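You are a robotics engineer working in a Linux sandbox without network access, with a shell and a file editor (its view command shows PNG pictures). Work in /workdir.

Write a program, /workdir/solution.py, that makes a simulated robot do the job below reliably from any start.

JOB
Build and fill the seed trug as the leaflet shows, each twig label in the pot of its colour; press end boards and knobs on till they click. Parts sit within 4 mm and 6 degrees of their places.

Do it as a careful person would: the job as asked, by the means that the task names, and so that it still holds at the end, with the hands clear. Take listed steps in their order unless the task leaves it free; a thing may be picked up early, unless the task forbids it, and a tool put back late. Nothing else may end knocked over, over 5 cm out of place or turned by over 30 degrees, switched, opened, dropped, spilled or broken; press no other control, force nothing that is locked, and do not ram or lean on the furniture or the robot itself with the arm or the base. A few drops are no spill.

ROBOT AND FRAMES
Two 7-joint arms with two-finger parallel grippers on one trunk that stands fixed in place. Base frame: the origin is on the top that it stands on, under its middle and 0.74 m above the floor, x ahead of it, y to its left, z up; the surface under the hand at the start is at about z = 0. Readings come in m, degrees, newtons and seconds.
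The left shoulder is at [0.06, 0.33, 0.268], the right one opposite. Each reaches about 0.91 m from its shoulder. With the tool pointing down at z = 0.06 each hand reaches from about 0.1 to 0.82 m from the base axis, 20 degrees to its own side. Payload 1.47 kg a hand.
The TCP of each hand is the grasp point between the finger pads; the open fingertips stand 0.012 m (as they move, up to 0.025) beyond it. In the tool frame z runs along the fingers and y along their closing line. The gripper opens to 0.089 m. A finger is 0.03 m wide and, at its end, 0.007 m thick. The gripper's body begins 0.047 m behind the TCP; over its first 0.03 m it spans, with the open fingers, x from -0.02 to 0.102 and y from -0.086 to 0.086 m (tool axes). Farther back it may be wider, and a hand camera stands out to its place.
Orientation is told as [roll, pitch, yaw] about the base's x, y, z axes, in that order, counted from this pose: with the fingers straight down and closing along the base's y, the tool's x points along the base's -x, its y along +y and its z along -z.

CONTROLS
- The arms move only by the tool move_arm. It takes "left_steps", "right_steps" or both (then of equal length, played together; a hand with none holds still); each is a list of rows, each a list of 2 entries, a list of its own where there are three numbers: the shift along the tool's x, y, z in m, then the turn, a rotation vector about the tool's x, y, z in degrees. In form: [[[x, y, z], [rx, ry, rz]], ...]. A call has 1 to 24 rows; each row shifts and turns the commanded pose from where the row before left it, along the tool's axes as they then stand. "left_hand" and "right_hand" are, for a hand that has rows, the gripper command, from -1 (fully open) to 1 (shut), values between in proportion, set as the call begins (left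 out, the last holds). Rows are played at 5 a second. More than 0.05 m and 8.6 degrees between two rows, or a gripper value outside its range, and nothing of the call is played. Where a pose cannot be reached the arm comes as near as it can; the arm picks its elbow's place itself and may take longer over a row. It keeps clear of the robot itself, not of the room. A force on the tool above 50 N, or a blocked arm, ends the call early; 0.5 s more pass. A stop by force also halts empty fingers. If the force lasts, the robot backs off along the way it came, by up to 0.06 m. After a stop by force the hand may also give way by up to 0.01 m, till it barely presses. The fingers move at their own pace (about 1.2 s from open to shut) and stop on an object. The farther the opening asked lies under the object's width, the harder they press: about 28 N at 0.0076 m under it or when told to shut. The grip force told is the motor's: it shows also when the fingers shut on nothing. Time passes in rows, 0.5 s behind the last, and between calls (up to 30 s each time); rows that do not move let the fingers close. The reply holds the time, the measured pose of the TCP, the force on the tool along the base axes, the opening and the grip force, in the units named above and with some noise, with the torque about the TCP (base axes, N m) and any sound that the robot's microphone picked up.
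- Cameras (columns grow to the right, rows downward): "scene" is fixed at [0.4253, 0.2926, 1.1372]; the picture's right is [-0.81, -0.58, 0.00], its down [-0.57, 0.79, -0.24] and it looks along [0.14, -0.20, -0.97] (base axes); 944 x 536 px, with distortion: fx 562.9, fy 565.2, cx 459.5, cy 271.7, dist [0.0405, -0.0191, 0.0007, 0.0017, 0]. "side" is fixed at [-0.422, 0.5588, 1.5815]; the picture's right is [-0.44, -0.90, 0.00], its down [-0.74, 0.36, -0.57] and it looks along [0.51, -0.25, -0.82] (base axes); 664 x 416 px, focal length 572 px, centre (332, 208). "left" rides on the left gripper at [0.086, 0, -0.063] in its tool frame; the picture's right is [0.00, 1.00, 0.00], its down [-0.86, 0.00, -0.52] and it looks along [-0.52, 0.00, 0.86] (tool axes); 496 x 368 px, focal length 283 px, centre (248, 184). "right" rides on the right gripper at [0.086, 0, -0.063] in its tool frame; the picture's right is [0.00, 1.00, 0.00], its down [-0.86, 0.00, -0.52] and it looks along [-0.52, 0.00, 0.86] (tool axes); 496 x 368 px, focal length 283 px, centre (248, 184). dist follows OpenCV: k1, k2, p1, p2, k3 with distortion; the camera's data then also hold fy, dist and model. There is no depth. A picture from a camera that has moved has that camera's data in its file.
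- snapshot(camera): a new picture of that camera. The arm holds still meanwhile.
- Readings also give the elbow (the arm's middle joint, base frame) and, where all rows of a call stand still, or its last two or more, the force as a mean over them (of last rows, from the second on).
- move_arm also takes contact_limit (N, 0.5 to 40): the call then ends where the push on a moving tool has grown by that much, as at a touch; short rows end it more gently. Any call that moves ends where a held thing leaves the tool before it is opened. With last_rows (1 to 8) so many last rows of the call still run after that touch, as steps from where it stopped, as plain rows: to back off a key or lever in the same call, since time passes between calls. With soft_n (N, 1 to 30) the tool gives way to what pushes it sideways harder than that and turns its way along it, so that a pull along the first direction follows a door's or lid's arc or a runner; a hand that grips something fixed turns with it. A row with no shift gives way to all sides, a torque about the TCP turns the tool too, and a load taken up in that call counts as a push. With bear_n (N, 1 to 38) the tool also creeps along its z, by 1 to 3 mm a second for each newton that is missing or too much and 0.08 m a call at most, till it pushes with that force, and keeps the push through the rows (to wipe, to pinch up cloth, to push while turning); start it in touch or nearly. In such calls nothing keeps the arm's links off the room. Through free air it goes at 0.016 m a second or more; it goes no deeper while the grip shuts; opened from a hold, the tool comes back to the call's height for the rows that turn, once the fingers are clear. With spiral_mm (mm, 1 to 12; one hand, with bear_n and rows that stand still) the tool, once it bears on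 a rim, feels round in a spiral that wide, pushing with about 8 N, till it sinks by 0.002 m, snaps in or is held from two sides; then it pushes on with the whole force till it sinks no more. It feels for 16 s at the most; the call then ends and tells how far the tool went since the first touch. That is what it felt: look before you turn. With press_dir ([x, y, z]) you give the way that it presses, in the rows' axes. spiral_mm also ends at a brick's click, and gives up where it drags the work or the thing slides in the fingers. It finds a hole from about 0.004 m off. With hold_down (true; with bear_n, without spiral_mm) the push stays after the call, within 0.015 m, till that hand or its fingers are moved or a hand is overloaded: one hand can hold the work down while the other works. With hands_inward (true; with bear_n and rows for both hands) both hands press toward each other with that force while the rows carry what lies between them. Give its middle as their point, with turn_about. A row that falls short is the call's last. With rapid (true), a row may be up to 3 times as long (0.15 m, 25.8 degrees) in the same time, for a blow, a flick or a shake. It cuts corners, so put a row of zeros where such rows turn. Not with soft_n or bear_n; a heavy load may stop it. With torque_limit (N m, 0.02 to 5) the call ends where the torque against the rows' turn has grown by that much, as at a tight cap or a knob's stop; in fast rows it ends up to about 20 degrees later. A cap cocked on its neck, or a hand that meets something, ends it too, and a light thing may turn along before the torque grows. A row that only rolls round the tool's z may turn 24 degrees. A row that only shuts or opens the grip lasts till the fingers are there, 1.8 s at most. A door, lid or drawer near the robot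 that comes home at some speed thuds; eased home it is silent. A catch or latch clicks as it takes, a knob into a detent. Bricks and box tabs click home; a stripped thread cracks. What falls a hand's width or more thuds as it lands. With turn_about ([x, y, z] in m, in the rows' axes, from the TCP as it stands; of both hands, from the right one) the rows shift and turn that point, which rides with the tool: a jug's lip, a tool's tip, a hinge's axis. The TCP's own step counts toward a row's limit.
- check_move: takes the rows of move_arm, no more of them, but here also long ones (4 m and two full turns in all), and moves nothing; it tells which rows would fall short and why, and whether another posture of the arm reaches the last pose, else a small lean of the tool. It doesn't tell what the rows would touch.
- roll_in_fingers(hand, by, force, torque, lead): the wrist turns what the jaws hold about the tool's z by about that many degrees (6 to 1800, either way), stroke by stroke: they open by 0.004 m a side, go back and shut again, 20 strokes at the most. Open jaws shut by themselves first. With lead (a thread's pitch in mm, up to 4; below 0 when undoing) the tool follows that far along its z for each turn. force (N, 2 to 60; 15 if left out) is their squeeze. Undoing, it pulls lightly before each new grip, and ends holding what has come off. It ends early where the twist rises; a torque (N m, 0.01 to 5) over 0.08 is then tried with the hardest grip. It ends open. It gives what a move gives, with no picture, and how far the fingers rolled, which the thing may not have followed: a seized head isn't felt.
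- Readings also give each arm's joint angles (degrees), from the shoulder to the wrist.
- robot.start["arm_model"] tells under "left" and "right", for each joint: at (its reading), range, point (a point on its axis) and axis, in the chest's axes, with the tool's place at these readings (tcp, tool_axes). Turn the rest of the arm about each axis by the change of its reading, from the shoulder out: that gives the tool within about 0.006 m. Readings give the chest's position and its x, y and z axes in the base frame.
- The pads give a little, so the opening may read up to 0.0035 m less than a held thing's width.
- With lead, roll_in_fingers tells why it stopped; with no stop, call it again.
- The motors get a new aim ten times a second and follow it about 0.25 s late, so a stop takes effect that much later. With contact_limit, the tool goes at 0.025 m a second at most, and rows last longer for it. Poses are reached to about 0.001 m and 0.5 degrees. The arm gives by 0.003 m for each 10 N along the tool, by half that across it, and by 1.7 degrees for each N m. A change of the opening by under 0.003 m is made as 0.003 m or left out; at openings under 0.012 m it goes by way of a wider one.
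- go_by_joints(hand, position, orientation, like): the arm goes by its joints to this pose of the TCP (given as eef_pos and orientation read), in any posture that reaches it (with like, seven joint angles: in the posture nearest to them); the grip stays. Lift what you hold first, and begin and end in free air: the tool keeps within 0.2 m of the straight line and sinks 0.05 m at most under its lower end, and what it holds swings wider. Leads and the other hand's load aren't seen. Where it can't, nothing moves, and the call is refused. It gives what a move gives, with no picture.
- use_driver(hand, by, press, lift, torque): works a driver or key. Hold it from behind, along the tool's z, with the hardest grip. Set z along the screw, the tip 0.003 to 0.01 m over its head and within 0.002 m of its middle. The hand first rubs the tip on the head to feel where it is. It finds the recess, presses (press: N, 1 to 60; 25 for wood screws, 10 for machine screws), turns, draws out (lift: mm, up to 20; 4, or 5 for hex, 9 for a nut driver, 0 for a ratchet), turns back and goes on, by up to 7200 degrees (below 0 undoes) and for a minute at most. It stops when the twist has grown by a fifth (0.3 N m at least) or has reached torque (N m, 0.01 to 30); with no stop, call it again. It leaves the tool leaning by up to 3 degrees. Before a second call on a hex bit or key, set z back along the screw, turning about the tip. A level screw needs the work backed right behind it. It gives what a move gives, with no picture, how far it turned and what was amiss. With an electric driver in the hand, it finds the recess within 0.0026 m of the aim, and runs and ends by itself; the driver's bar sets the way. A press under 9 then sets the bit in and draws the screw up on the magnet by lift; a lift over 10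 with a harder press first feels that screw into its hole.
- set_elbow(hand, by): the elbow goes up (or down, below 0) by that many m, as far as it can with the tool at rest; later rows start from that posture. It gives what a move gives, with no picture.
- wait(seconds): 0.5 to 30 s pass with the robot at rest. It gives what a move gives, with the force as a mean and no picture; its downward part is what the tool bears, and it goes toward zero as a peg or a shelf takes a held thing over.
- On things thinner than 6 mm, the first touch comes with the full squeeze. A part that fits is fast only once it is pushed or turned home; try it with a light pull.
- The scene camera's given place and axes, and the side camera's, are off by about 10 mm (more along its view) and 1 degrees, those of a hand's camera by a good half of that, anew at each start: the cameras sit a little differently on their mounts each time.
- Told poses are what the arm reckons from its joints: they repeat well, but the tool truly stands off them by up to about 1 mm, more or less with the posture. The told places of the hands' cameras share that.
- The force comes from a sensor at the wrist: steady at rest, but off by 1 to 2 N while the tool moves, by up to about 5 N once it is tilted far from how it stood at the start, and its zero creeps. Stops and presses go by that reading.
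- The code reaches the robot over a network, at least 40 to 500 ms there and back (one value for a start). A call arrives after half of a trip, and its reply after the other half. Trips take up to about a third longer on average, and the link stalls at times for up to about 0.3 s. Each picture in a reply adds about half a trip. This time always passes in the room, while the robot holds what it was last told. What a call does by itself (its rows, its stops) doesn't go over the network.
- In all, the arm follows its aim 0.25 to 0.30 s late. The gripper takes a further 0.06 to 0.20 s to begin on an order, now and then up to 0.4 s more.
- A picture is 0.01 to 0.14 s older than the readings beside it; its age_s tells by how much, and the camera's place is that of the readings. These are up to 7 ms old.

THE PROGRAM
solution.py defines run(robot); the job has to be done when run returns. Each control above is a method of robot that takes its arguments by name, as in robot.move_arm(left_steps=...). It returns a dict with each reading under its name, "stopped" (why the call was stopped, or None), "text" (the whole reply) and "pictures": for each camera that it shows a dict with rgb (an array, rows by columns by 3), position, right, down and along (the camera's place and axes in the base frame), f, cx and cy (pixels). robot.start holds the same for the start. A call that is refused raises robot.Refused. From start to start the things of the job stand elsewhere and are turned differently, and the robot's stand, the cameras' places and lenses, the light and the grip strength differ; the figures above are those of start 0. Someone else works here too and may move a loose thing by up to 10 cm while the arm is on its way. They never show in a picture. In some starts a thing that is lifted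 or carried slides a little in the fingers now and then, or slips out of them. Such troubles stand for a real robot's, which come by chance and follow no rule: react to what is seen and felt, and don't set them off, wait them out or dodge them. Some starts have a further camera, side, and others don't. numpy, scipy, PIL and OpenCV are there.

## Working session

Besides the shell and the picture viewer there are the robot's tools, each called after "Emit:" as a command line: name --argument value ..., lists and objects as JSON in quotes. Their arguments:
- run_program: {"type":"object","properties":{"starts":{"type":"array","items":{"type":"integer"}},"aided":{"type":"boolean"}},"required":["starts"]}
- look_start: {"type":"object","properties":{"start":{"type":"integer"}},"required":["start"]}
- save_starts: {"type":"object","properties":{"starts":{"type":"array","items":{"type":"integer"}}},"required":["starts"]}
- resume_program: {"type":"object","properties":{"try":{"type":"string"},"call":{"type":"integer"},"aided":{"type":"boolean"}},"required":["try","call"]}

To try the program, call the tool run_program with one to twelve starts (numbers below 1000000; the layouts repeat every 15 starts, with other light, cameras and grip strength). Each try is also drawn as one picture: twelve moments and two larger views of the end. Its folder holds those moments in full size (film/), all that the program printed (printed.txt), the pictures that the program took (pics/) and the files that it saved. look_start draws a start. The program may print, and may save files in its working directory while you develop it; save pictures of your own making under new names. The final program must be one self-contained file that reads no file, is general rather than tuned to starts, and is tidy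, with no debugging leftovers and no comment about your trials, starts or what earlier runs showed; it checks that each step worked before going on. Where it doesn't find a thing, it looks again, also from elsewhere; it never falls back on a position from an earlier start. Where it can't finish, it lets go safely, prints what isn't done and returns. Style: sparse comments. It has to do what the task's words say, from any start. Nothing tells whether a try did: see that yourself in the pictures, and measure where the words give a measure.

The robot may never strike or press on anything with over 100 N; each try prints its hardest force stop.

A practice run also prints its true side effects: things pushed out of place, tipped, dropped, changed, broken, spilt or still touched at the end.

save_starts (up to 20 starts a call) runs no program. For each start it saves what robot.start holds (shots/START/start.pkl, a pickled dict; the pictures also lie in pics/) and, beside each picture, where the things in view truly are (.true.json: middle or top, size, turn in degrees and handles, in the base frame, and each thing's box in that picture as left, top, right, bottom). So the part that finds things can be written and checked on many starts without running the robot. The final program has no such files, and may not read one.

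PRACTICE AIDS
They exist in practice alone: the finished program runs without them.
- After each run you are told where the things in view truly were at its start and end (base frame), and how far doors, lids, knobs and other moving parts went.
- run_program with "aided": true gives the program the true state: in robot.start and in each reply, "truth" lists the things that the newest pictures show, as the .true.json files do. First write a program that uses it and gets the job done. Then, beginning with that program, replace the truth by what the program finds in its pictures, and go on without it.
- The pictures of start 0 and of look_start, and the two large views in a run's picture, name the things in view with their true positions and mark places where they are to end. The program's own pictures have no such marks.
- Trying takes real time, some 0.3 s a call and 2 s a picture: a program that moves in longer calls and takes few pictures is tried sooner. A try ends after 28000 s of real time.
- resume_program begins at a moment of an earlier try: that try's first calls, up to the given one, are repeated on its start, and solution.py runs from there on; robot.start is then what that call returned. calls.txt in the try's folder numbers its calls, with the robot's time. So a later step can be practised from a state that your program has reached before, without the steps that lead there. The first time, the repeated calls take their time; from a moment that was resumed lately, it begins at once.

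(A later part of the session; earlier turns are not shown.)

```bash
cd /workdir; ls; wc -l src/*.py; cat src/10_geometry.py src/20_arm.py
```

```text
L.sh
__pycache__
brief.sh
build.sh
cache
dev
ed.py
fitlib.py
lab.py
layouts.py
m_col.py
m_end.py
m_end2.py
m_fix.py
m_floor.py
m_rest.py
main.py
pics
runs
shots
sims.sh
solution.py
src
src_old1
start0
t_b.py
t_b2.py
t_c.py
t_cal.py
t_find.py
t_h.py
t_l.py
t_map.py
t_n.py
t_plan.py
t_r.py
t_rt.py
t_s.py
t_shape.py
t_sim.py
t_slide.py
t_surf.py
t_v.py
t_x.py
t_x2.py
t_y.py
t_z.py
tools.py
v
worlds
x_base.py
   180 src/10_geometry.py
   116 src/20_arm.py
   240 src/30_shapes.py
   324 src/40_sight.py
   378 src/50_hand.py
   355 src/60_bench.py
   114 src/70_grips.py
   418 src/80_job.py
  2125 total
"""Builds and fills the seed trug: finds each part by sight, fits it by sight and feel, and checks it."""
import contextlib
import copy
import functools
import itertools

import cv2
import numpy as np
from scipy.optimize import linear_sum_assignment
from scipy.spatial.transform import Rotation

MM = 0.001
UP = np.array([0.0, 0.0, 1.0])
CHANCE = np.random.default_rng(0)


class Trouble(Exception):
    """A step did not work."""


# ---------------------------------------------------------------- poses and boxes

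def shift(x=0.0, y=0.0, z=0.0):
    pose = np.eye(4)
    pose[:3, 3] = x, y, z
    return pose


def turn(axis, degrees):
    pose = np.eye(4)
    i, j = {"x": (1, 2), "y": (2, 0), "z": (0, 1)}[axis]
    c, s = np.cos(np.radians(degrees)), np.sin(np.radians(degrees))
    pose[i, i], pose[i, j], pose[j, i], pose[j, j] = c, -s, s, c
    return pose


def flat(x, y, z, yaw=0.0):
    return shift(x, y, z) @ turn("z", yaw)


def twist(six):
    """The pose for a shift and a rotation vector, or one pose for each of many."""
    six = np.asarray(six, float)
    pose = np.tile(np.eye(4), six.shape[:-1] + (1, 1))
    pose[..., :3, 3], pose[..., :3, :3] = six[..., :3], Rotation.from_rotvec(six[..., 3:]).as_matrix()
    return pose


def untwist(pose):
    return np.r_[pose[:3, 3], Rotation.from_matrix(pose[:3, :3]).as_rotvec()]


def inverse(pose):
    return np.linalg.inv(pose)


def apply(pose, points):
    return np.asarray(points) @ pose[:3, :3].T + pose[:3, 3]


def unit(v):
    return v / (np.linalg.norm(v, axis=-1, keepdims=True) + 1e-12)


def yaw_of(pose):
    return np.degrees(np.arctan2(pose[1, 0], pose[0, 0]))


def lean_of(pose):
    return np.degrees(np.arccos(np.clip(pose[2, 2], -1, 1)))


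def apart(a, b):
    return np.linalg.norm(a[:3, 3] - b[:3, 3])


def angle_between(a, b):
    return np.degrees(Rotation.from_matrix(a[:3, :3].T @ b[:3, :3]).magnitude())


def raised(pose, by):
    return shift(z=by) @ pose


CORNERS = np.array(list(itertools.product((-1, 1), repeat=3)), float)


class Boxes:
    """Oriented boxes, each rounded off by a radius."""

    def __init__(self, poses=(), halves=(), radii=()):
        self.poses = np.reshape(poses, (-1, 4, 4))
        self.halves = np.reshape(halves, (-1, 3))
        self.radii = np.reshape(radii, -1)

    def __len__(self):
        return len(self.poses)

    def __add__(self, other):
        return join([self, other])

    def at(self, poses):
        """Copies of the boxes at one pose or at each of many."""
        poses = np.reshape(poses, (-1, 1, 4, 4))
        return Boxes(poses @ self.poses, np.tile(self.halves, (len(poses), 1)), np.tile(self.radii, len(poses)))

    def grown(self, by):
        return Boxes(self.poses, self.halves, self.radii + by)

    def extents(self):
        return np.einsum("nij,nj->ni", abs(self.poses[:, :3, :3]), self.halves) + self.radii[:, None]

    def corners(self):
        local = CORNERS * (self.halves + self.radii[:, None])[:, None]
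        return local @ self.poses[:, :3, :3].transpose(0, 2, 1) + self.poses[:, None, :3, 3]

    def bottom(self):
        return self.poses[:, 2, 3] - self.extents()[:, 2]

    def gaps(self, other, most=0.05):
        """For each box, a lower bound of its distance from the other boxes."""
        gaps = np.full(len(self), most)
        offset = other.poses[None, :, :3, 3] - self.poses[:, None, :3, 3]
        near = (abs(offset) < self.extents()[:, None] + other.extents()[None] + most).all(2)
        i, j = np.nonzero(near)
        if not len(i):
            return gaps
        mine = self.poses[i, :3, :3].transpose(0, 2, 1)
        theirs = other.poses[j, :3, :3].transpose(0, 2, 1)
        offset = offset[i, j]
        crossed = np.cross(mine[:, :, None], theirs[:, None]).reshape(-1, 9, 3)
        axes = unit(np.concatenate([mine, theirs, crossed, offset[:, None]], 1))
        across = axes.transpose(0, 2, 1)
        room = (abs(offset[:, None] @ across) - self.halves[i, None] @ abs(mine @ across)
                - other.halves[j, None] @ abs(theirs @ across))[:, 0]
        room[abs(axes).sum(2) < 0.5] = -1.0
        np.minimum.at(gaps, i, room.max(1) - self.radii[i] - other.radii[j])
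        return gaps

    def hide(self, eye, points):
        """Which points the boxes hide from the eye."""
        if not len(self) or not len(points):
            return np.zeros(len(points), bool)
        low, high = np.minimum(points.min(0), eye), np.maximum(points.max(0), eye)
        centres, extents = self.poses[:, :3, 3], self.extents()
        near = ((centres + extents > low) & (centres - extents < high)).all(1)
        axes = self.poses[near, :3, :3]
        start = (points[None] - centres[near, None]) @ axes
        way = (eye - points)[None] @ axes + 1e-12
        half = (self.halves + self.radii[:, None])[near, None]
        a, b = (-half - start) / way, (half - start) / way
        return (np.minimum(a, b).max(2).clip(0) < np.maximum(a, b).min(2).clip(None, 1)).any(0)


def join(groups):
    groups = [Boxes(), *groups]
    return Boxes(*(np.concatenate([getattr(g, part) for g in groups]) for part in ("poses", "halves", "radii")))


# Sizes of shapes are written in mm.

def block(x0, x1, y0, y1, z0, z1):
    low, high = np.array([x0, y0, z0]) * MM, np.array([x1, y1, z1]) * MM
    return Boxes(shift(*(low + high) / 2), abs(high - low) / 2, 0.0)


def bar(a, b, width=0.0, depth=0.0, radius=0.0):
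    a, b = np.array(a) * MM, np.array(b) * MM
    along = unit(b - a)
    side = unit(np.cross(along, np.eye(3)[abs(along).argmin()]))
    pose = shift(*(a + b) / 2)
    pose[:3, :3] = np.stack([np.cross(side, along), side, along], 1)
    return Boxes(pose, [width * MM / 2, depth * MM / 2, np.linalg.norm(b - a) / 2], radius * MM)


def drum(radius, z0, z1, sides=8):
    half = radius * np.tan(np.pi / sides)
    return block(-radius, radius, -half, half, z0, z1).at([turn("z", 360 * k / sides) for k in range(sides // 2)])


# ---------------------------------------------------------------- the robot's body

HANDS = ("left", "right")
FULL_OPENING = 0.0888
LINKS = np.array([[0, 0, 0], [0, 0, 0], [0, 0, 293], [52.5, 0, 0], [-77.5, 0, 342.5], [0, 0, 0], [-76, 0, 97]]) * MM
TOOL = shift(z=0.1498) @ turn("z", 180)
FINGERS_DOWN = turn("y", 180)
LENS = shift(0.086, 0, -0.063) @ turn("y", -31.1) @ turn("z", 90)
LINK_BOXES = {
    1: bar((0, -45, 0), (0, 45, 0), radius=62) + bar((0, 0, 0), (20, 0, 250), radius=60),
    3: join([bar((0, -45, 0), (0, 45, 0), radius=52), bar((0, 0, 0), (-77, 0, 120), radius=52),
             bar((-77, 0, 120), (-77, 0, 230), radius=47)]),
    4: bar((0, 0, -110), (0, 0, 0), depth=45, radius=45),
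    5: bar((0, -40, 0), (0, 40, 0), radius=47) + bar((-76, 0, 5), (-76, 0, 65), radius=45),
}
MAST = join([drum(52, 0, 50), block(-130, 45, -32, 32, 0, 125), block(-65, -20, -22, 22, 0, 1000),
             block(-110, 80, -70, 70, 680, 1000)])
COLUMN = join([drum(65, 0, 16, 12), drum(53, 0, 300, 12), block(-95, -50, -30, 30, 0, 70)])
PALM = join([block(-23, 23, -53, 53, -77, -45), block(-31, 31, -53, 53, -115, -77),
             block(-38, 38, -53, 53, -180, -115), block(-58, -30, -18, 18, -119, -79)])
CAMERA_BODY = block(72, 104, -14, 14, -96, -58) + bar((34, 0, -122), (82, 0, -88), 9, 9)


def finger_swing(opening):
    return np.arcsin((opening / 2 - 0.0089) / 0.055)


def tip_reach(opening):
    """How far the fingertips stand beyond the TCP."""
    return 0.055 * np.cos(finger_swing(opening)) - 0.030


def finger_boxes(opening):
    y, tip = opening / 2 / MM, tip_reach(opening) / MM
    swing = finger_swing(opening) + np.radians(26)
    knuckle = (0, 35 + 47 * np.sin(swing), -90 + 47 * np.cos(swing))
    finger = join([block(-15.3, 15.3, y, y + 7, tip - 38, tip), block(-10, 10, y, y + 14, tip - 38, tip - 13),
                   block(-15, 15, y + 1, y + 19, tip - 54, tip - 38),
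                   bar((0, y + 14, tip - 48), knuckle, 8, 0, radius=7), bar(knuckle, (0, 35, -90), radius=8)])
    return finger.at([np.eye(4), turn("z", 180)])


def hand_boxes(opening):
    return finger_boxes(opening) + PALM + CAMERA_BODY


class Arm:
    """Kinematics of one arm; joint angles in degrees, many postures at a time."""

    def __init__(self, model, chest):
        self.shoulder = np.array(model["point"][0]) + chest
        self.sign = np.sign(model["axis"][0][2])
        self.limits = np.array(model["range"]) + [[8, -8], [8, -8], [8, -8], [36, -25], [8, -8], [8, -8], [12, -12]]
        self.column = COLUMN.at(shift(*self.shoulder[:2]))

    def frames(self, joints):
        joints = np.radians(np.reshape(joints, (-1, 7)))
        pose, frames = shift(*self.shoulder), []
        for k in range(7):
            i, j, angle = (2, 0, joints[:, k]) if k % 2 else (0, 1, self.sign * joints[:, k])
            step = np.tile(shift(*LINKS[k]), (len(joints), 1, 1))
            step[:, i, i] = step[:, j, j] = np.cos(angle)
            step[:, j, i], step[:, i, j] = np.sin(angle), -np.sin(angle)
            pose = pose @ step
            frames.append(pose)
        return frames + [pose @ TOOL]

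    def tool(self, joints):
        return self.frames(joints)[-1]

    def links(self, joints):
        """The links' boxes, one group for each link."""
        frames = self.frames(joints)
        return [boxes.at(frames[k]) for k, boxes in LINK_BOXES.items()]

    def first_guess(self, poses):
        along = poses[:, :3, 2]
        knee = poses[:, :3, 3] - 0.2468 * along - self.shoulder
        bearing = np.arctan2(knee[:, 1], knee[:, 0])
        pitch = np.arctan2(along[:, 0] * np.cos(bearing) + along[:, 1] * np.sin(bearing), along[:, 2]) % (2 * np.pi)
        out = np.hypot(knee[:, 0], knee[:, 1]) + 0.076 * np.cos(pitch)
        height = knee[:, 2] - 0.076 * np.sin(pitch)
        upper, fore = np.hypot(0.0525, 0.293), np.hypot(0.0775, 0.3425)
        bend = np.arccos(np.clip((out ** 2 + height ** 2 - upper ** 2 - fore ** 2) / (2 * upper * fore), -1, 0.98))
        lift = np.arctan2(out, height) - np.arctan2(fore * np.sin(bend), upper + fore * np.cos(bend))
        joints = np.zeros((len(poses), 7))
        joints[:, 0] = self.sign * np.degrees(bearing)
        joints[:, 1] = np.degrees(lift) - 10.2
        joints[:, 3] = np.degrees(bend) + 22.9
        joints[:, 5] = np.degrees(pitch) - joints[:, 1] - joints[:, 3]
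        rest = self.tool(joints)[:, :3, :3].transpose(0, 2, 1) @ poses[:, :3, :3]
        joints[:, 6] = self.sign * np.degrees(np.arctan2(rest[:, 1, 0] - rest[:, 0, 1], rest[:, 0, 0] + rest[:, 1, 1]))
        return joints

    def solve(self, poses):
        """Elbow-up postures for the tool poses, and which of them can be taken."""
        poses = np.reshape(poses, (-1, 4, 4))
        joints = self.first_guess(poses)
        for _ in range(9):
            frames = self.frames(joints)
            tool = frames[-1]
            error = np.c_[poses[:, :3, 3] - tool[:, :3, 3],
                          0.1 * np.cross(tool[:, :3, :3], poses[:, :3, :3], axis=1).sum(2)]
            axes = np.stack([f[:, :3, 1] if k % 2 else self.sign * f[:, :3, 2] for k, f in enumerate(frames[:7])], 1)
            levers = tool[:, None, :3, 3] - np.stack([f[:, :3, 3] for f in frames[:7]], 1)
            jacobian = np.concatenate([np.cross(axes, levers), 0.2 * axes], 2)
            ease = -np.radians(joints) * [0, 0, 0.7, 0, 0.2, 0, 0]
            wanted = error - (ease[:, None] @ jacobian)[:, 0]
            square = jacobian.transpose(0, 2, 1) @ jacobian + 2e-6 * np.eye(6)
            step = ease + (jacobian @ np.linalg.solve(square, wanted[..., None]))[..., 0]
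            joints += np.degrees(step / np.maximum(1, abs(step).max(1, keepdims=True) / 0.5))
        joints = (joints + 180) % 360 - 180
        within = ((joints > self.limits[:, 0]) & (joints < self.limits[:, 1])).all(1)
        return joints, within & (abs(error).max(1) < 0.001) & (abs(joints[:, 2]) < 45)
```

```bash
cd /workdir; cat src/30_shapes.py src/40_sight.py
```

```text
# ---------------------------------------------------------------- the shapes of the parts

PAINTS = {"red": (1.3, -0.3), "yellow": (0.38, -1.4), "blue": (-0.35, 0.37),
          "purple": (0.62, 0.65), "white": (0.21, -0.22), "green": (-0.55, -0.75)}
SURFACES = ("none", "any", "paint", "wood", "pale", "sage", "dark", "ruddy", "soil", "print", *PAINTS)
EDGE = np.dtype([("point", float, 3), ("along", float, 3), ("out", float, 3), ("faces", float, (2, 3)),
                 ("surface", int), ("sharp", bool), ("depth", float)])


def edge(a, b, faces, surface, depth, sharp=True, spacing=7.0):
    """Samples of the edge from a to b, where two faces with these normals meet."""
    a, b = np.array(a, float), np.array(b, float)
    count = int(np.ceil(np.linalg.norm(b - a) / spacing))
    samples = np.zeros(count, EDGE)
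    samples["point"] = (a + (b - a) * (np.arange(count)[:, None] + 0.5) / count) * MM
    samples["along"], samples["faces"], samples["sharp"] = unit(b - a), unit(np.array(faces, float)), sharp
    samples["surface"], samples["depth"] = SURFACES.index(surface), depth * MM
    samples["out"] = unit(samples["faces"].sum(1))
    return samples


def placed(edges, pose):
    edges = edges.copy()
    edges["point"] = apply(pose, edges["point"])
    for direction in ("along", "out", "faces"):
        edges[direction] = edges[direction] @ pose[:3, :3].T
    return edges


def prism(outline, z0, z1, surface, depth, corners=True):
    """Edges of a prism whose outline runs anticlockwise, or clockwise round a hole."""
    points = np.c_[outline, np.zeros(len(outline))]
    ends = np.roll(points, -1, 0)
    sides = np.cross(ends - points, UP)
    edges = []
    for k, (a, b) in enumerate(zip(points, ends)):
        edges += [edge(a + z * UP, b + z * UP, (face, sides[k]), surface, depth) for z, face in ((z0, -UP), (z1, UP))]
        if corners:
            edges.append(edge(a + z0 * UP, a + z1 * UP, (sides[k - 1], sides[k]), surface, depth))
    return np.concatenate(edges)


def upright(half_outline, thickness, surface, depth):
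    """Edges of a board that stands along x, from the right half of its outline."""
    outline = half_outline + [(-x, z) for x, z in reversed(half_outline)]
    return placed(prism(outline, -thickness / 2, thickness / 2, surface, depth), turn("x", 90))


def oblong(x0, x1, y0, y1):
    return [(x0, y0), (x1, y0), (x1, y1), (x0, y1)]


def lathe(profile, surface, depth, sides=24):
    """Edges of a turned shape; the profile of (radius, height) runs with the material on its left."""
    profile = np.array([(r, 0, z) for r, z in profile], float)
    normals = unit(np.cross([0, 1, 0], np.diff(profile, axis=0)))
    facet = [turn("z", side * 180 / sides)[:3, :3] for side in (-1, 1)]
    edges = []
    for k, normal in enumerate(normals):
        if abs(normal[0]) > 0.3 and np.linalg.norm(profile[k + 1] - profile[k]) > 3:
            edges.append(edge(profile[k], profile[k + 1], [f @ normal for f in facet], surface, depth, False, 4.0))
        if k:
            edges.append(edge(profile[k] - [0, 1, 0], profile[k] + [0, 1, 0], normals[k - 1:k + 1], surface, depth,
                              normals[k - 1] @ normal < 0.5))
    return np.concatenate([placed(np.concatenate(edges), turn("z", 360 * k / sides)) for k in range(sides)])


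def hole(x, y, radius, z0, z1, surface, depth, sides):
    profile = [(radius + 1, z1), (radius, z1), (radius, z0), (radius + 1, z0)]
    edges = lathe(profile, surface, depth, sides)
    return placed(edges[edges["sharp"]], shift(x * MM, y * MM))


def band(radius, z, out, surface):
    """The line round a stick at which a colour ends, going up (1) or down (-1)."""
    line = edge((radius, -1, z), (radius, 1, z), [(1, 0, 0), (0, 0, 0)], surface, 4, False)
    line["out"] = out * UP
    return np.concatenate([placed(line, turn("z", yaw)) for yaw in range(0, 360, 18)])


def both(edges):
    return np.concatenate([edges, placed(edges, turn("z", 180))])


def twice(boxes):
    return boxes.at([np.eye(4), turn("z", 180)])


class Shape:
    """What a part looks like and what room it takes; the origin lies under its middle."""

    def __init__(self, name, edges, boxes, heart, repeat=180, solid=None):
        self.name, self.boxes, self.repeat = name, boxes, repeat
        self.solid = boxes if solid is None else solid
        self.heart, self.heart_surface = np.array(heart[0]) * MM, SURFACES.index(heart[1])
        edges = np.concatenate(edges)
        beside = Boxes([shift(*p) for p in edges["point"] + 0.7 * MM * edges["out"]],
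                       np.zeros((len(edges), 3)), np.zeros(len(edges)))
        self.edges = np.random.default_rng(0).permutation(edges[beside.gaps(self.solid, MM) > 0])
        self.radius = np.hypot(*self.edges["point"][:, :2].T).max()


POT_PLACES = {"red": (-66, 35), "yellow": (0, 35), "blue": (66, 35),
              "purple": (-66, -35), "white": (0, -35), "green": (66, -35)}

FLOOR = Shape(
    "floor",
    [prism(oblong(-125, 125, -84, 84), 0, 14, "wood", 8),
     both(prism(oblong(99.7, 110.3, -30.5, 30.5)[::-1], 0, 14, "none", 2, corners=False)),
     both(prism(oblong(89.3, 97.5, -57.7, 57.7), 14, 32, "none", 3))],
    block(-125, 125, -84, 84, 0, 14) + twice(block(89.3, 97.5, -57.7, 57.7, 14, 32)), ((0, 0, 14), "wood"))

END_BOXES = join([block(-82, 82, -5, 5, 0, 15.5), block(-65.5, 65.5, -5, 5, 15.5, 36), block(-16, 16, -5, 5, 36, 112),
                  twice(block(74.8, 82, -5, 5, 15.5, 38)), block(-30, 30, -5, 5, -13, 0),
                  twice(block(-32, 0, -5, 5, 0, 90.7).at(shift(0.0655, 0, 0.036) @ turn("y", -33.08)))])
END = Shape(
    "end board",
    [upright([(82, 0), (82, 38), (76.3, 38), (74.8, 33), (74.8, 15.5), (65.5, 15.5), (65.5, 36), (16, 112)],
             10, "sage", 4),
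     prism(oblong(-30, 30, -5, 5), -13, 0, "none", 3), lathe([(4, 113), (4, 133), (3, 134.5), (0, 134.5)], "none", 2, 16)],
    END_BOXES + drum(4, 112, 134, 4), ((0, 0, 50), "sage"), solid=END_BOXES + drum(2.7, 112, 133, 4))

SLAT = Shape(
    "slat", [upright([(98, 0), (99.4, 4), (99.4, 14), (110.6, 14), (110.6, 4), (112, 0), (123, 0), (123, 34)],
                     8, "pale", 3.5)],
    join([block(-123, 123, -4, 4, 14, 34), block(-99.4, 99.4, -4, 4, 0, 14), twice(block(110.7, 123, -4, 4, 0, 14))]),
    ((0, 0, 30), "pale"))

PLATE = Shape(
    "pot plate",
    [prism(oblong(-99, 99, -65, 65), 0, 6, "wood", 5)] + [hole(x, y, 20.5, 0, 6, "wood", 4, 20)
                                                         for x, y in POT_PLACES.values()],
    join([block(-99, 99, -14.5, 14.5, 0, 6), twice(block(-99, 99, 55.5, 65, 0, 6)),
          twice(block(86.5, 99, -65, 65, 0, 6)), twice(block(20.5, 45.5, -65, 65, 0, 6))]), ((0, 0, 6), "wood"))

HANDLE = Shape(
    "handle", [prism(oblong(-122, 122, -11, 11), 0, 12, "wood", 7), both(hole(105, 0, 4.6, 0, 12, "none", 2, 12))],
    block(-122, 122, -11, 11, 0, 12), ((0, 0, 8), "wood"))

POT = Shape(
    "pot",
    [lathe([(0, 0), (15, 0), (16.9, 9)], "any", 6), lathe([(16.9, 9), (21.6, 32)], "paint", 6),
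     lathe([(21.6, 32), (23.1, 33.5), (23.3, 44.5), (22.4, 45.8), (21.2, 46.2)], "paint", 2),
     lathe([(21.2, 46.2), (20.5, 45.6), (20.45, 43)], "none", 1),
     lathe([(20, 45), (20, 46.2), (0, 46.2)], "soil", 5)],
    drum(23.3, 32, 46.5, 12) + drum(21.6, 16, 32) + drum(18.3, 0, 16), ((0, 0, 42), "soil"), 0,
    drum(21, 32, 41) + drum(16, 16, 32) + drum(13.5, 0, 16))

LABEL = Shape(
    "label",
    [lathe([(0, 0), (3.5, 0), (4.5, 2), (4.5, 42)], "dark", 3.5, 16), lathe([(4.5, 42), (4.5, 71)], "wood", 3.5, 16),
     lathe([(4.5, 71), (4.5, 86.5), (3.3, 88), (0, 88)], "paint", 3.5, 16),
     band(4.5, 42, 1, "dark"), band(4.5, 71, -1, "paint")],
    drum(4.5, 0, 88, 4), ((0, 0, 57), "any"), 0, drum(3, 0, 87, 4))

KNOB = Shape(
    "knob", [lathe([(0, 0), (9, 0), (9.7, 1.5), (9.7, 14.5), (8.6, 17), (6, 19), (0, 20)], "ruddy", 5)],
    drum(10, 0, 20), ((0, 0, 12), "ruddy"), 0, drum(8, 1, 16))

END_RACK = Shape("end rack", [prism(oblong(-60, 60, -48, 48), 0, 18, "dark", 6)],
                 block(-60, 60, -48, 48, 0, 18), ((0, 0, 18), "dark"))
RIDGES = ((13, 21), (31, 39))
SLAT_RACK = Shape(
    "slat rack", [prism(oblong(-50, 50, -41, 41), 0, 12, "dark", 5),
                  *[both(prism(oblong(-50, 50, *y), 12, 23, "none", 4)) for y in RIDGES]],
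    block(-50, 50, -41, 41, 0, 23), ((0, 0, 12), "dark"),
    solid=join([block(-50, 50, -41, 41, 0, 12), *[twice(block(-50, 50, *y, 12, 23)) for y in RIDGES]]))
HOLDER = Shape("label holder", [prism(oblong(-118, 118, -17, 17), 0, 26, "dark", 7)],
               block(-118, 118, -17, 17, 0, 26), ((0, 0, 20), "any"))

LEAFLET_FACE = shift(0, -0.09, 0.006) @ turn("x", 58)
LEAFLET = Shape(
    "leaflet", [placed(prism(oblong(-212, 212, 0, 296), -2, 0, "pale", 7), LEAFLET_FACE)],
    block(-215, 215, -6, 310, -8, 1).at(LEAFLET_FACE) + block(-195, 195, 50, 108, 0, 220), ((0, -11, 131), "print"), 360,
    block(-212, 212, 0, 296, -2, 0).at(LEAFLET_FACE))

STOCK = {END_RACK: [(END, shift(0, y, 0.018)) for y in (-0.027, 0.027)],
         SLAT_RACK: [(SLAT, shift(0, y, 0.012)) for y in (-0.026, 0.026)],
         HOLDER: [(LABEL, shift(0.04 * k - 0.1, 0, 0.005)) for k in range(6)]}
PLATE_STAND = 0.009
RESTS = {POT: [np.eye(4), shift(z=0.0146) @ turn("y", 76), shift(z=0.0465) @ turn("y", 180)],
         KNOB: [np.eye(4), shift(z=0.0097) @ turn("y", 90), shift(z=0.02) @ turn("y", 180)],
         LABEL: [shift(z=0.0045) @ turn("y", 90)],
         END: [shift(z=0.005) @ turn("x", 90)],
         SLAT: [np.eye(4), shift(z=0.004) @ turn("x", 90), shift(z=0.034) @ turn("x", 180)],
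         HANDLE: [np.eye(4), shift(z=0.011) @ turn("x", 90)],
         PLATE: [np.eye(4), shift(z=PLATE_STAND)]}
PAINTED = {shape: np.array([apply(turn("z", yaw), (r * MM, 0, z * MM)) for yaw in range(0, 360, 15)])
           for shape, r, z in ((POT, 21.8, 45), (LABEL, 1.5, 83))}


class Thing:
    """A part where it is believed to be, with the things that rest in it."""

    def __init__(self, shape, pose, carrier=None):
        self.shape, self.pose, self.carrier, self.load = shape, pose, None, []
        self.colour, self.tints, self.seen_from = "", [], np.inf
        self.rest_on(carrier)

    def __str__(self):
        return f"{self.colour} {self.shape.name}".strip()

    def rest_on(self, carrier):
        if self.carrier:
            self.carrier.load.remove(self)
        self.carrier = carrier
        if carrier:
            carrier.load.append(self)

    def with_load(self):
        return [self] + [thing for part in self.load for thing in part.with_load()]

    def move(self, pose):
        change = pose @ inverse(self.pose)
        for thing in self.with_load():
            thing.pose = change @ thing.pose

    def edges(self):
        edges = self.shape.edges.copy()
        edges["surface"][edges["surface"] == SURFACES.index("paint")] = SURFACES.index(self.colour or "any")
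        return edges

    def whole(self):
        """Its shape in its colour, together with what rests in it."""
        if not self.load or self.shape is HOLDER:
            shape = copy.copy(self.shape)
            shape.edges = self.edges()
            return shape
        parts = [(part.shape, inverse(self.pose) @ part.pose) for part in self.with_load()]
        return Shape(self.shape.name, [placed(shape.edges, pose) for shape, pose in parts],
                     join(shape.boxes.at(pose) for shape, pose in parts), ((0, 0, 25), "any"),
                     solid=join(shape.solid.at(pose) for shape, pose in parts))

    def boxes(self):
        return self.shape.boxes.at(self.pose)

    def solid(self):
        return self.shape.solid.at(self.pose)


# ---------------------------------------------------------------- seeing

TABLE = ((0.0, 1.1), (-0.46, 0.46))
RESTING = np.array([0.02, 0.02, 0.0002, 0.001, 0.001, 0.2])
NUDGED = np.array([0.003, 0.003, 0.0002, 0.001, 0.001, 0.03])
MOUNTING = np.array([0.008, 0.008, 0.012, 0.017, 0.017, 0.017])
POSTURE = np.array([0.0006, 0.0006, 0.0006, 0.0015, 0.0015, 0.0015])
SETTLED = np.array([0.003, 0.003, 0.003, 0.06, 0.06, 0.06])
GRIPPED = np.array([0.004, 0.0005, 0.004, 0.004, 0.06, 0.004])


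def ramp(values, zero, one):
    return np.clip((values - zero) / (one - zero), 0, 1)


def blurred(image, size):
    return cv2.blur(image.astype(np.float32), (size, size))


def grid(xs, ys, step):
    x, y = np.meshgrid(np.arange(*xs, step), np.arange(*ys, step))
    return np.stack([x.ravel(), y.ravel(), np.zeros(x.size)], 1)


class Camera:
    """What is learned about a camera: how it sits on its mount, and how it shows the table's blue."""

    def __init__(self):
        self.pose = np.eye(4)
        self.table = None


class View:
    """One picture, with the robot's body as it stood then."""

    def __init__(self, picture, camera, body):
        self.camera, self.body, self.nudge = camera, body, np.eye(4)
        self.told = shift(*picture["position"])
        axes = np.transpose([picture["right"], picture["down"], picture["along"]])
        self.told[:3, :3] = Rotation.from_matrix(axes).as_matrix()
        self.lens = np.array([[picture["f"], 0, picture["cx"] - 0.5],
                              [0, picture.get("fy", picture["f"]), picture["cy"] - 0.5], [0, 0, 1]])
        rgb = np.asarray(picture["rgb"], np.float32)
        self.size = np.array(rgb.shape[1::-1])
        if "dist" in picture:
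            maps = cv2.initUndistortRectifyMap(self.lens, np.array(picture["dist"], float), None, self.lens,
                                               tuple(self.size), cv2.CV_32FC1)
            rgb = cv2.remap(rgb, *maps, cv2.INTER_CUBIC, borderMode=cv2.BORDER_REPLICATE).clip(0, 255)
        self.rgb = rgb
        logs = np.log(cv2.GaussianBlur(rgb, (0, 0), 0.8) + 2)
        if camera.table is None:
            spots = grid((0.15, 0.85), (-0.3, 0.3), 0.01)
            colours = self.read(logs, self.project(spots[self.frames(spots)]))
            blue = colours[:, 2] - colours[:, 0]
            camera.table = np.median(colours[blue > np.percentile(blue, 80) - 0.15], 0)
        self.logs = logs - camera.table
        self.surfaces = self.sort_surfaces()

    def sort_surfaces(self):
        r, g, b = self.logs.transpose(2, 0, 1)
        red, warm, light = r - g, r - b, (r + g + b) / 3
        timber = ramp(warm, 0.55, 0.7) * ramp(red, 0.1, 0.2) * ramp(red, 1.0, 0.8)
        other = ramp(np.hypot(red, b - g), 0.12, 0.25)
        other = np.maximum(other, ramp(light, -0.7, -1.0))
        pale = ramp(warm, 0.25, 0.38) * ramp(warm, 0.78, 0.65) * ramp(light, -1.0, -0.7) * ramp(red, 0.05, 0.14)
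        ink = (cv2.dilate(light, np.ones((7, 7))) - light > 0.5) & (cv2.dilate(pale, np.ones((7, 7))) > 0.5)
        printed = ramp(blurred(ink, 25), 0.03, 0.1) * ramp(blurred(other < 0.25, 25), 0.3, 0.15)
        layers = [0 * r, other, other, timber, pale,
                  ramp(g - (r + b) / 2, 0.09, 0.15) * ramp(red, 0.2, 0.1),
                  timber * ramp(light, 0.0, -0.2), ramp(red, 0.6, 0.8) * ramp(b - g, 0.25, 0.1),
                  ramp(warm, 0.15, 0.4) * ramp(light, -0.35, -0.65) * ramp(red, 0.95, 0.7) * ramp(red, -0.1, 0.1),
                  ramp(blurred(printed, 70), 0.5, 0.7)]
        for paint in PAINTS.values():
            likeness = (red + 1j * (b - g)) / complex(*paint)
            depth = ramp(abs(likeness), 0.45, 0.65) * ramp(abs(likeness), 2.0, 1.6)
            layers.append(depth * ramp(abs(np.angle(likeness)), 0.42, 0.25))
        return np.array([(255 * layer).astype(np.uint8) for layer in layers])

    @property
    def pose(self):
        return self.told @ self.camera.pose @ self.nudge

    @property
    def eye(self):
        return self.pose[:3, 3]

    def project(self, points):
        rays = apply(inverse(self.pose), points) @ self.lens.T
        return rays[..., :2] / np.maximum(rays[..., 2:], 1e-3)

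    def frames(self, points, margin=4):
        pixels = self.project(points)
        ahead = apply(inverse(self.pose), points)[..., 2] > 0.02
        return ahead & ((pixels > margin) & (pixels < self.size - 1 - margin)).all(-1)

    @staticmethod
    def read(image, pixels):
        x, y = np.rint(pixels).astype(int).T
        return image[y.clip(0, image.shape[0] - 1), x.clip(0, image.shape[1] - 1)]

    def free_of(self, boxes):
        """A mask of the pixels that these boxes do not cover."""
        mask = np.ones(self.size[::-1], np.uint8)
        corners = boxes.corners()
        ahead = apply(inverse(self.pose), corners)[..., 2] > 0.004
        for pixels, keep in zip(self.project(corners), ahead):
            if keep.sum() > 2:
                cv2.fillConvexPoly(mask, cv2.convexHull(pixels[keep].clip(-20000, 20000).astype(np.int32)), 0)
        mask[[0, -1]] = mask[:, [0, -1]] = 0
        return mask

    def outline(self, shape, poses, mask, samples):
        """For each pose, at how many samples the shape's colour ends on its outline, and out of how many."""
        edges = shape.edges[shape.edges["surface"] > 0][:samples]
        relative = (inverse(self.pose) @ poses).astype(np.float32)
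        eyes = -(relative[:, None, :3, 3] @ relative[:, :3, :3])[:, 0]
        first, second = (eyes @ face.T > (face * edges["point"]).sum(1) for face in edges["faces"].transpose(1, 0, 2))
        pose, sample = np.nonzero(first != second)
        cameras = (self.lens.astype(np.float32) @ relative[:, :3])[pose]
        shown, free = [], 1
        for offset in (-edges["depth"][:, None], np.maximum(edges["depth"][:, None], 0.005)):
            points = np.c_[edges["point"] + edges["out"] * offset, np.ones(len(edges))].astype(np.float32)
            rays = np.einsum("nij,nj->in", cameras, points[sample])
            x, y = (rays[:2] / np.maximum(rays[2], 1e-4) + 0.5).clip(0, self.size[:, None] - 1).astype(int)
            shown.append(self.surfaces[edges["surface"][sample], y, x] / 255)
            free = free * mask[y, x]
        found = np.bincount(pose, free * shown[0] * (1 - 0.8 * shown[1]), len(poses))
        return found, np.bincount(pose, 0.35 + 0.65 * free, len(poses))

    def find(self, shape, rest, covered, around=None, within=0.14):
        """Where the shape shows best, resting on the table as `rest` does, and how well."""
        mask = self.free_of(self.body + covered)
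        step = 0.006 if shape.name == LEAFLET.name else 0.004
        spots = grid(*TABLE, step) if around is None else grid(*np.add.outer(around[:2], (-within, within)), step)
        heart = apply(rest, shape.heart)
        hearts = spots + heart * UP
        pixels = self.project(hearts)
        standing = lean_of(rest) < 1
        shows = self.read(self.surfaces[shape.heart_surface if standing else SURFACES.index("any")], pixels) > 70
        spots = spots[self.frames(hearts) & shows & (self.read(mask, pixels) > 0)]
        centred = shift(-heart[0], -heart[1]) @ rest
        turn_step = np.degrees(1.7 * step / max(shape.radius, 0 if standing else 0.045))
        yaws = np.arange(0, (shape.repeat if standing else 360) or 1, turn_step)
        turned = np.array([turn("z", yaw) @ centred for yaw in yaws])
        if shape.name == LEAFLET.name and len(spots):
            turned = turned[turned[:, :3, :3] @ LEAFLET_FACE[:3, 2] @ unit(self.eye - np.median(spots, 0)) > 0.5]

        def spread(some, scale):
            turns = CHANCE.normal(size=(len(some), 1)) * np.radians(turn_step) * scale * 0.6 * (len(yaws) > 1)
            some[:, :3, :3] = Rotation.from_rotvec(turns * UP).as_matrix() @ some[:, :3, :3]
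            some[:, :2, 3] += CHANCE.normal(size=(len(some), 2)) * step * scale * 0.6
            return some

        return best_pose({self: mask}, shape, turned, spots, spread)

    def visible_edges(self, thing, others):
        """The thing's edge samples that show in this view, and which of them lie on its outline."""
        edges = placed(thing.edges(), thing.pose)
        sight = unit(self.eye - edges["point"])
        facing = np.einsum("nij,nj->ni", edges["faces"], sight) > 0
        outline = facing[:, 0] != facing[:, 1]
        keep = (outline | (facing[:, 0] & edges["sharp"])) & self.frames(edges["point"], 6)
        keep &= (abs((sight * edges["along"]).sum(1)) < 0.95) & (edges["surface"] != SURFACES.index("soil"))
        edges, outline, sight = edges[keep], outline[keep], sight[keep]
        lifted = edges["point"] + 0.3 * MM * edges["out"] + MM * sight
        keep = ~(thing.solid() + others + self.body).hide(self.eye, lifted)
        return edges[keep], outline[keep]

    def tint(self, thing, others):
        """The colour of the thing's paint as (weight, red, blue), if it shows."""
        points = apply(thing.pose, PAINTED[thing.shape])
        points = points[self.frames(points)]
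        points = points[~(others + self.body).hide(self.eye, points)]
        if len(points) < len(PAINTED[thing.shape]) / 3:
            return []
        r, g, b = self.read(self.logs, self.project(points)).T
        return [(len(points) / np.linalg.norm(points[0] - self.eye) ** 4, np.median(r - g), np.median(b - g))]

    def bare_table(self):
        """Spots on the table, and how far round each of them it shows bare."""
        spots = grid(*TABLE, 0.005)
        bare = (self.read(self.surfaces[SURFACES.index("any")], self.project(spots)) < 60) & self.frames(spots)
        bare = np.pad(bare.reshape(len(np.unique(spots[:, 1])), -1).astype(np.uint8), 1)
        return spots, 0.005 * cv2.distanceTransform(cv2.medianBlur(bare, 3), cv2.DIST_L2, 5)[1:-1, 1:-1].ravel()

    def match(self, edges, outline, reach):
        """Where the picture has an edge within reach of each sample: pixels, normals and weights."""
        pixels = self.project(edges["point"])
        along = unit(self.project(edges["point"] + MM * edges["along"]) - pixels)
        normals = along[:, ::-1] * [-1, 1]
        outward = self.project(edges["point"] + MM * edges["out"]) - pixels
        normals *= np.where((outward * normals).sum(1) < 0, -1, 1)[:, None]
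        offsets = np.arange(-reach - 2, reach + 2.01, 0.5)
        line = pixels[:, None] + normals[:, None] * offsets[:, None]
        profile = np.mean([cv2.remap(self.rgb, (line + along[:, None] * k).astype(np.float32), None, cv2.INTER_CUBIC,
                                     borderMode=cv2.BORDER_REPLICATE) for k in (-1, 0, 1)], 0)
        slope = np.linalg.norm(profile[:, 4:-2] - profile[:, 2:-4], axis=2)
        strength = slope[:, 1:-1] / (25 + profile[:, 4:-4].mean(2))
        peaks = (slope[:, 1:-1] >= slope[:, 2:]) & (slope[:, 1:-1] > slope[:, :-2])
        x, y = np.rint(line).clip(0, self.size - 1).astype(int).transpose(2, 0, 1)
        own = self.surfaces[edges["surface"][:, None], y, x] / 255
        fits = 0.15 + (own[:, :-8] - own[:, 8:]).clip(0) * outline[:, None]
        scores = np.sqrt(strength) * peaks * fits * np.exp(-(offsets[4:-4] / reach) ** 2)
        rows, best = np.arange(len(edges)), scores.argmax(1)
        a, b, c = (slope[rows, best + k] for k in range(3))
        found = offsets[4:-4][best] + (0.25 * (a - c) / (a - 2 * b + c - 1e-9)).clip(-0.5, 0.5)
        weights = ramp(strength[rows, best], 0.04, 0.25) * peaks[rows, best]
        return pixels + normals * found[:, None], normals, weights


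def outline_scores(masks, shape, poses, samples):
    """How well the shape's outline shows at each pose, in the free parts of the views."""
    parts = np.array_split(poses, len(poses) * samples // 100000 + 1)
    found, count = np.sum([np.hstack([view.outline(shape, part, mask, samples) for part in parts])
                           for view, mask in masks.items()], 0)
    return found / (count + 1)


def best_pose(masks, shape, turned, shifts, spread):
    """The pose, near one of the turned poses after one of the shifts, at which the outline shows best, and how well."""
    if not len(turned) or not len(shifts):
        return None, 0.0

    def scores(some, samples):
        return outline_scores(masks, shape, some, samples)

    def best(some, samples, keep):
        return some[np.argsort(-scores(some, samples))[:keep]]

    def moved(poses, by):
        poses[..., :3, 3] += by
        return poses

    total = (shape.edges["surface"] > 0).sum()
    samples = min(total, max(24, total // 12, 1500000 // len(turned) // len(shifts)))
    rough = np.array([scores(moved(np.tile(pose, (len(shifts), 1, 1)), shifts), samples) for pose in turned])
    i, j = np.unravel_index(np.argsort(-rough, None)[:4000], rough.shape)
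    poses = best(moved(turned[i], shifts[j]), min(total, max(300, total // 3)), 60)
    for scale, keep in ((1.0, 20), (0.6, 8), (0.3, 1)):
        poses = best(np.concatenate([poses, spread(np.repeat(poses, 400 // len(poses), 0), scale)]), total, keep)
    return poses[0], scores(poses, total)[0]


def solids(things, but=None):
    return join([thing.solid().grown(MM) for thing in things if thing is not but])


def leverage(frame, points, pulls):
    pulls = pulls @ frame[:3, :3]
    return np.c_[pulls, np.cross(apply(inverse(frame), points), pulls)]


def fit(views, slack, things, reaches=(4, 3, 2, 1.5), cameras=(), axes=None):
    """Moves each thing in `slack`, within its slack, till the edges of it and its load lie on those in the views.

    The listed cameras are set right on their mounts as well. The slack counts along the base's axes, or in the
    frames in `axes`. Returns the standard deviations that remain for each thing.
    """
    unknowns = [*slack, *cameras, *views]
    place = {unknown: slice(6 * k, 6 * k + 6) for k, unknown in enumerate(unknowns)}
    stiffness = np.concatenate([*slack.values(), *[MOUNTING] * len(cameras), *[POSTURE] * len(views)]) ** -2.0
    moved = np.concatenate([np.zeros(6 * len(slack)), *[untwist(camera.pose) for camera in cameras],
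                            *[untwist(view.nudge) for view in views]])

    def frame_of(thing):
        return (axes or {}).get(thing, shift(*apply(thing.pose, thing.shape.heart)))

    owners = {part: thing for thing in sorted(slack, key=lambda t: -len(t.with_load())) for part in thing.with_load()}
    for reach in reaches:
        matches = []
        for part, owner in owners.items():
            others = solids(things, part)
            for view in views:
                edges, outline = view.visible_edges(part, others)
                use = outline | (reach < 5)
                if use.sum() > 2:
                    found = view.match(edges[use], outline[use], reach)
                    matches.append((view, part, owner, apply(inverse(part.pose), edges["point"][use]), *found))
        for _ in range(4):
            normal, pull = np.diag(stiffness), -stiffness * moved
            for view, part, owner, local, pixels, normals, weights in matches:
                points = apply(part.pose, local)
                here, seen = view.project(points), apply(inverse(view.pose), points)
                misses = ((pixels - here) * normals).sum(1)
                pulls = np.c_[normals * view.lens[0, 0], -((here - view.lens[:2, 2]) * normals).sum(1)] / seen[:, 2:]
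                pulls = pulls @ view.pose[:3, :3].T
                rows = {owner: leverage(frame_of(owner), points, pulls), view: -leverage(view.pose, points, pulls)}
                if view.camera in cameras:
                    rows[view.camera] = rows[view]
                weights = weights / (1 + (misses / (0.3 * reach)) ** 2) ** 2 / 0.7 ** 2
                index = np.r_[tuple(place[unknown] for unknown in rows)]
                jacobian = np.hstack(list(rows.values()))
                normal[np.ix_(index, index)] += jacobian.T * weights @ jacobian
                pull[index] += jacobian.T @ (weights * misses)
            step = np.linalg.solve(normal, pull)
            moved += step
            poses = {part: frame_of(owner) @ twist(step[place[owner]]) @ inverse(frame_of(owner)) @ part.pose
                     for part, owner in owners.items()}
            for part, pose in poses.items():
                part.pose = pose
            for camera in cameras:
                camera.pose = camera.pose @ twist(step[place[camera]])
            for view in views:
                view.nudge = view.nudge @ twist(step[place[view]])
    deviations = np.sqrt(np.diag(np.linalg.inv(normal)))
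    return {thing: deviations[place[thing]] for thing in slack}


def support(views, parts, things):
    """The share of the parts' outlines that the views bear out, and the number of samples that this rests on."""
    hits = []
    for part, view in itertools.product(parts, views):
        edges, outline = view.visible_edges(part, solids(things, part))
        edges = edges[outline & (edges["surface"] > 0)]
        if len(edges):
            near = max(1.2, 1.1 * MM * view.lens[0, 0] / apart(view.pose, part.pose))
            pixels, normals, weights = view.match(edges, np.ones(len(edges), bool), np.ceil(2 * near))
            misses = abs(((pixels - view.project(edges["point"])) * normals).sum(1))
            x, y = np.rint(pixels - 2 * normals).clip(0, view.size - 1).astype(int).T
            hits.append((misses < near) & (weights > 0.15) & (view.surfaces[edges["surface"], y, x] > 60))
    hits = np.concatenate([[], *hits])
    return (hits.mean() if len(hits) else 0.0), len(hits)
```

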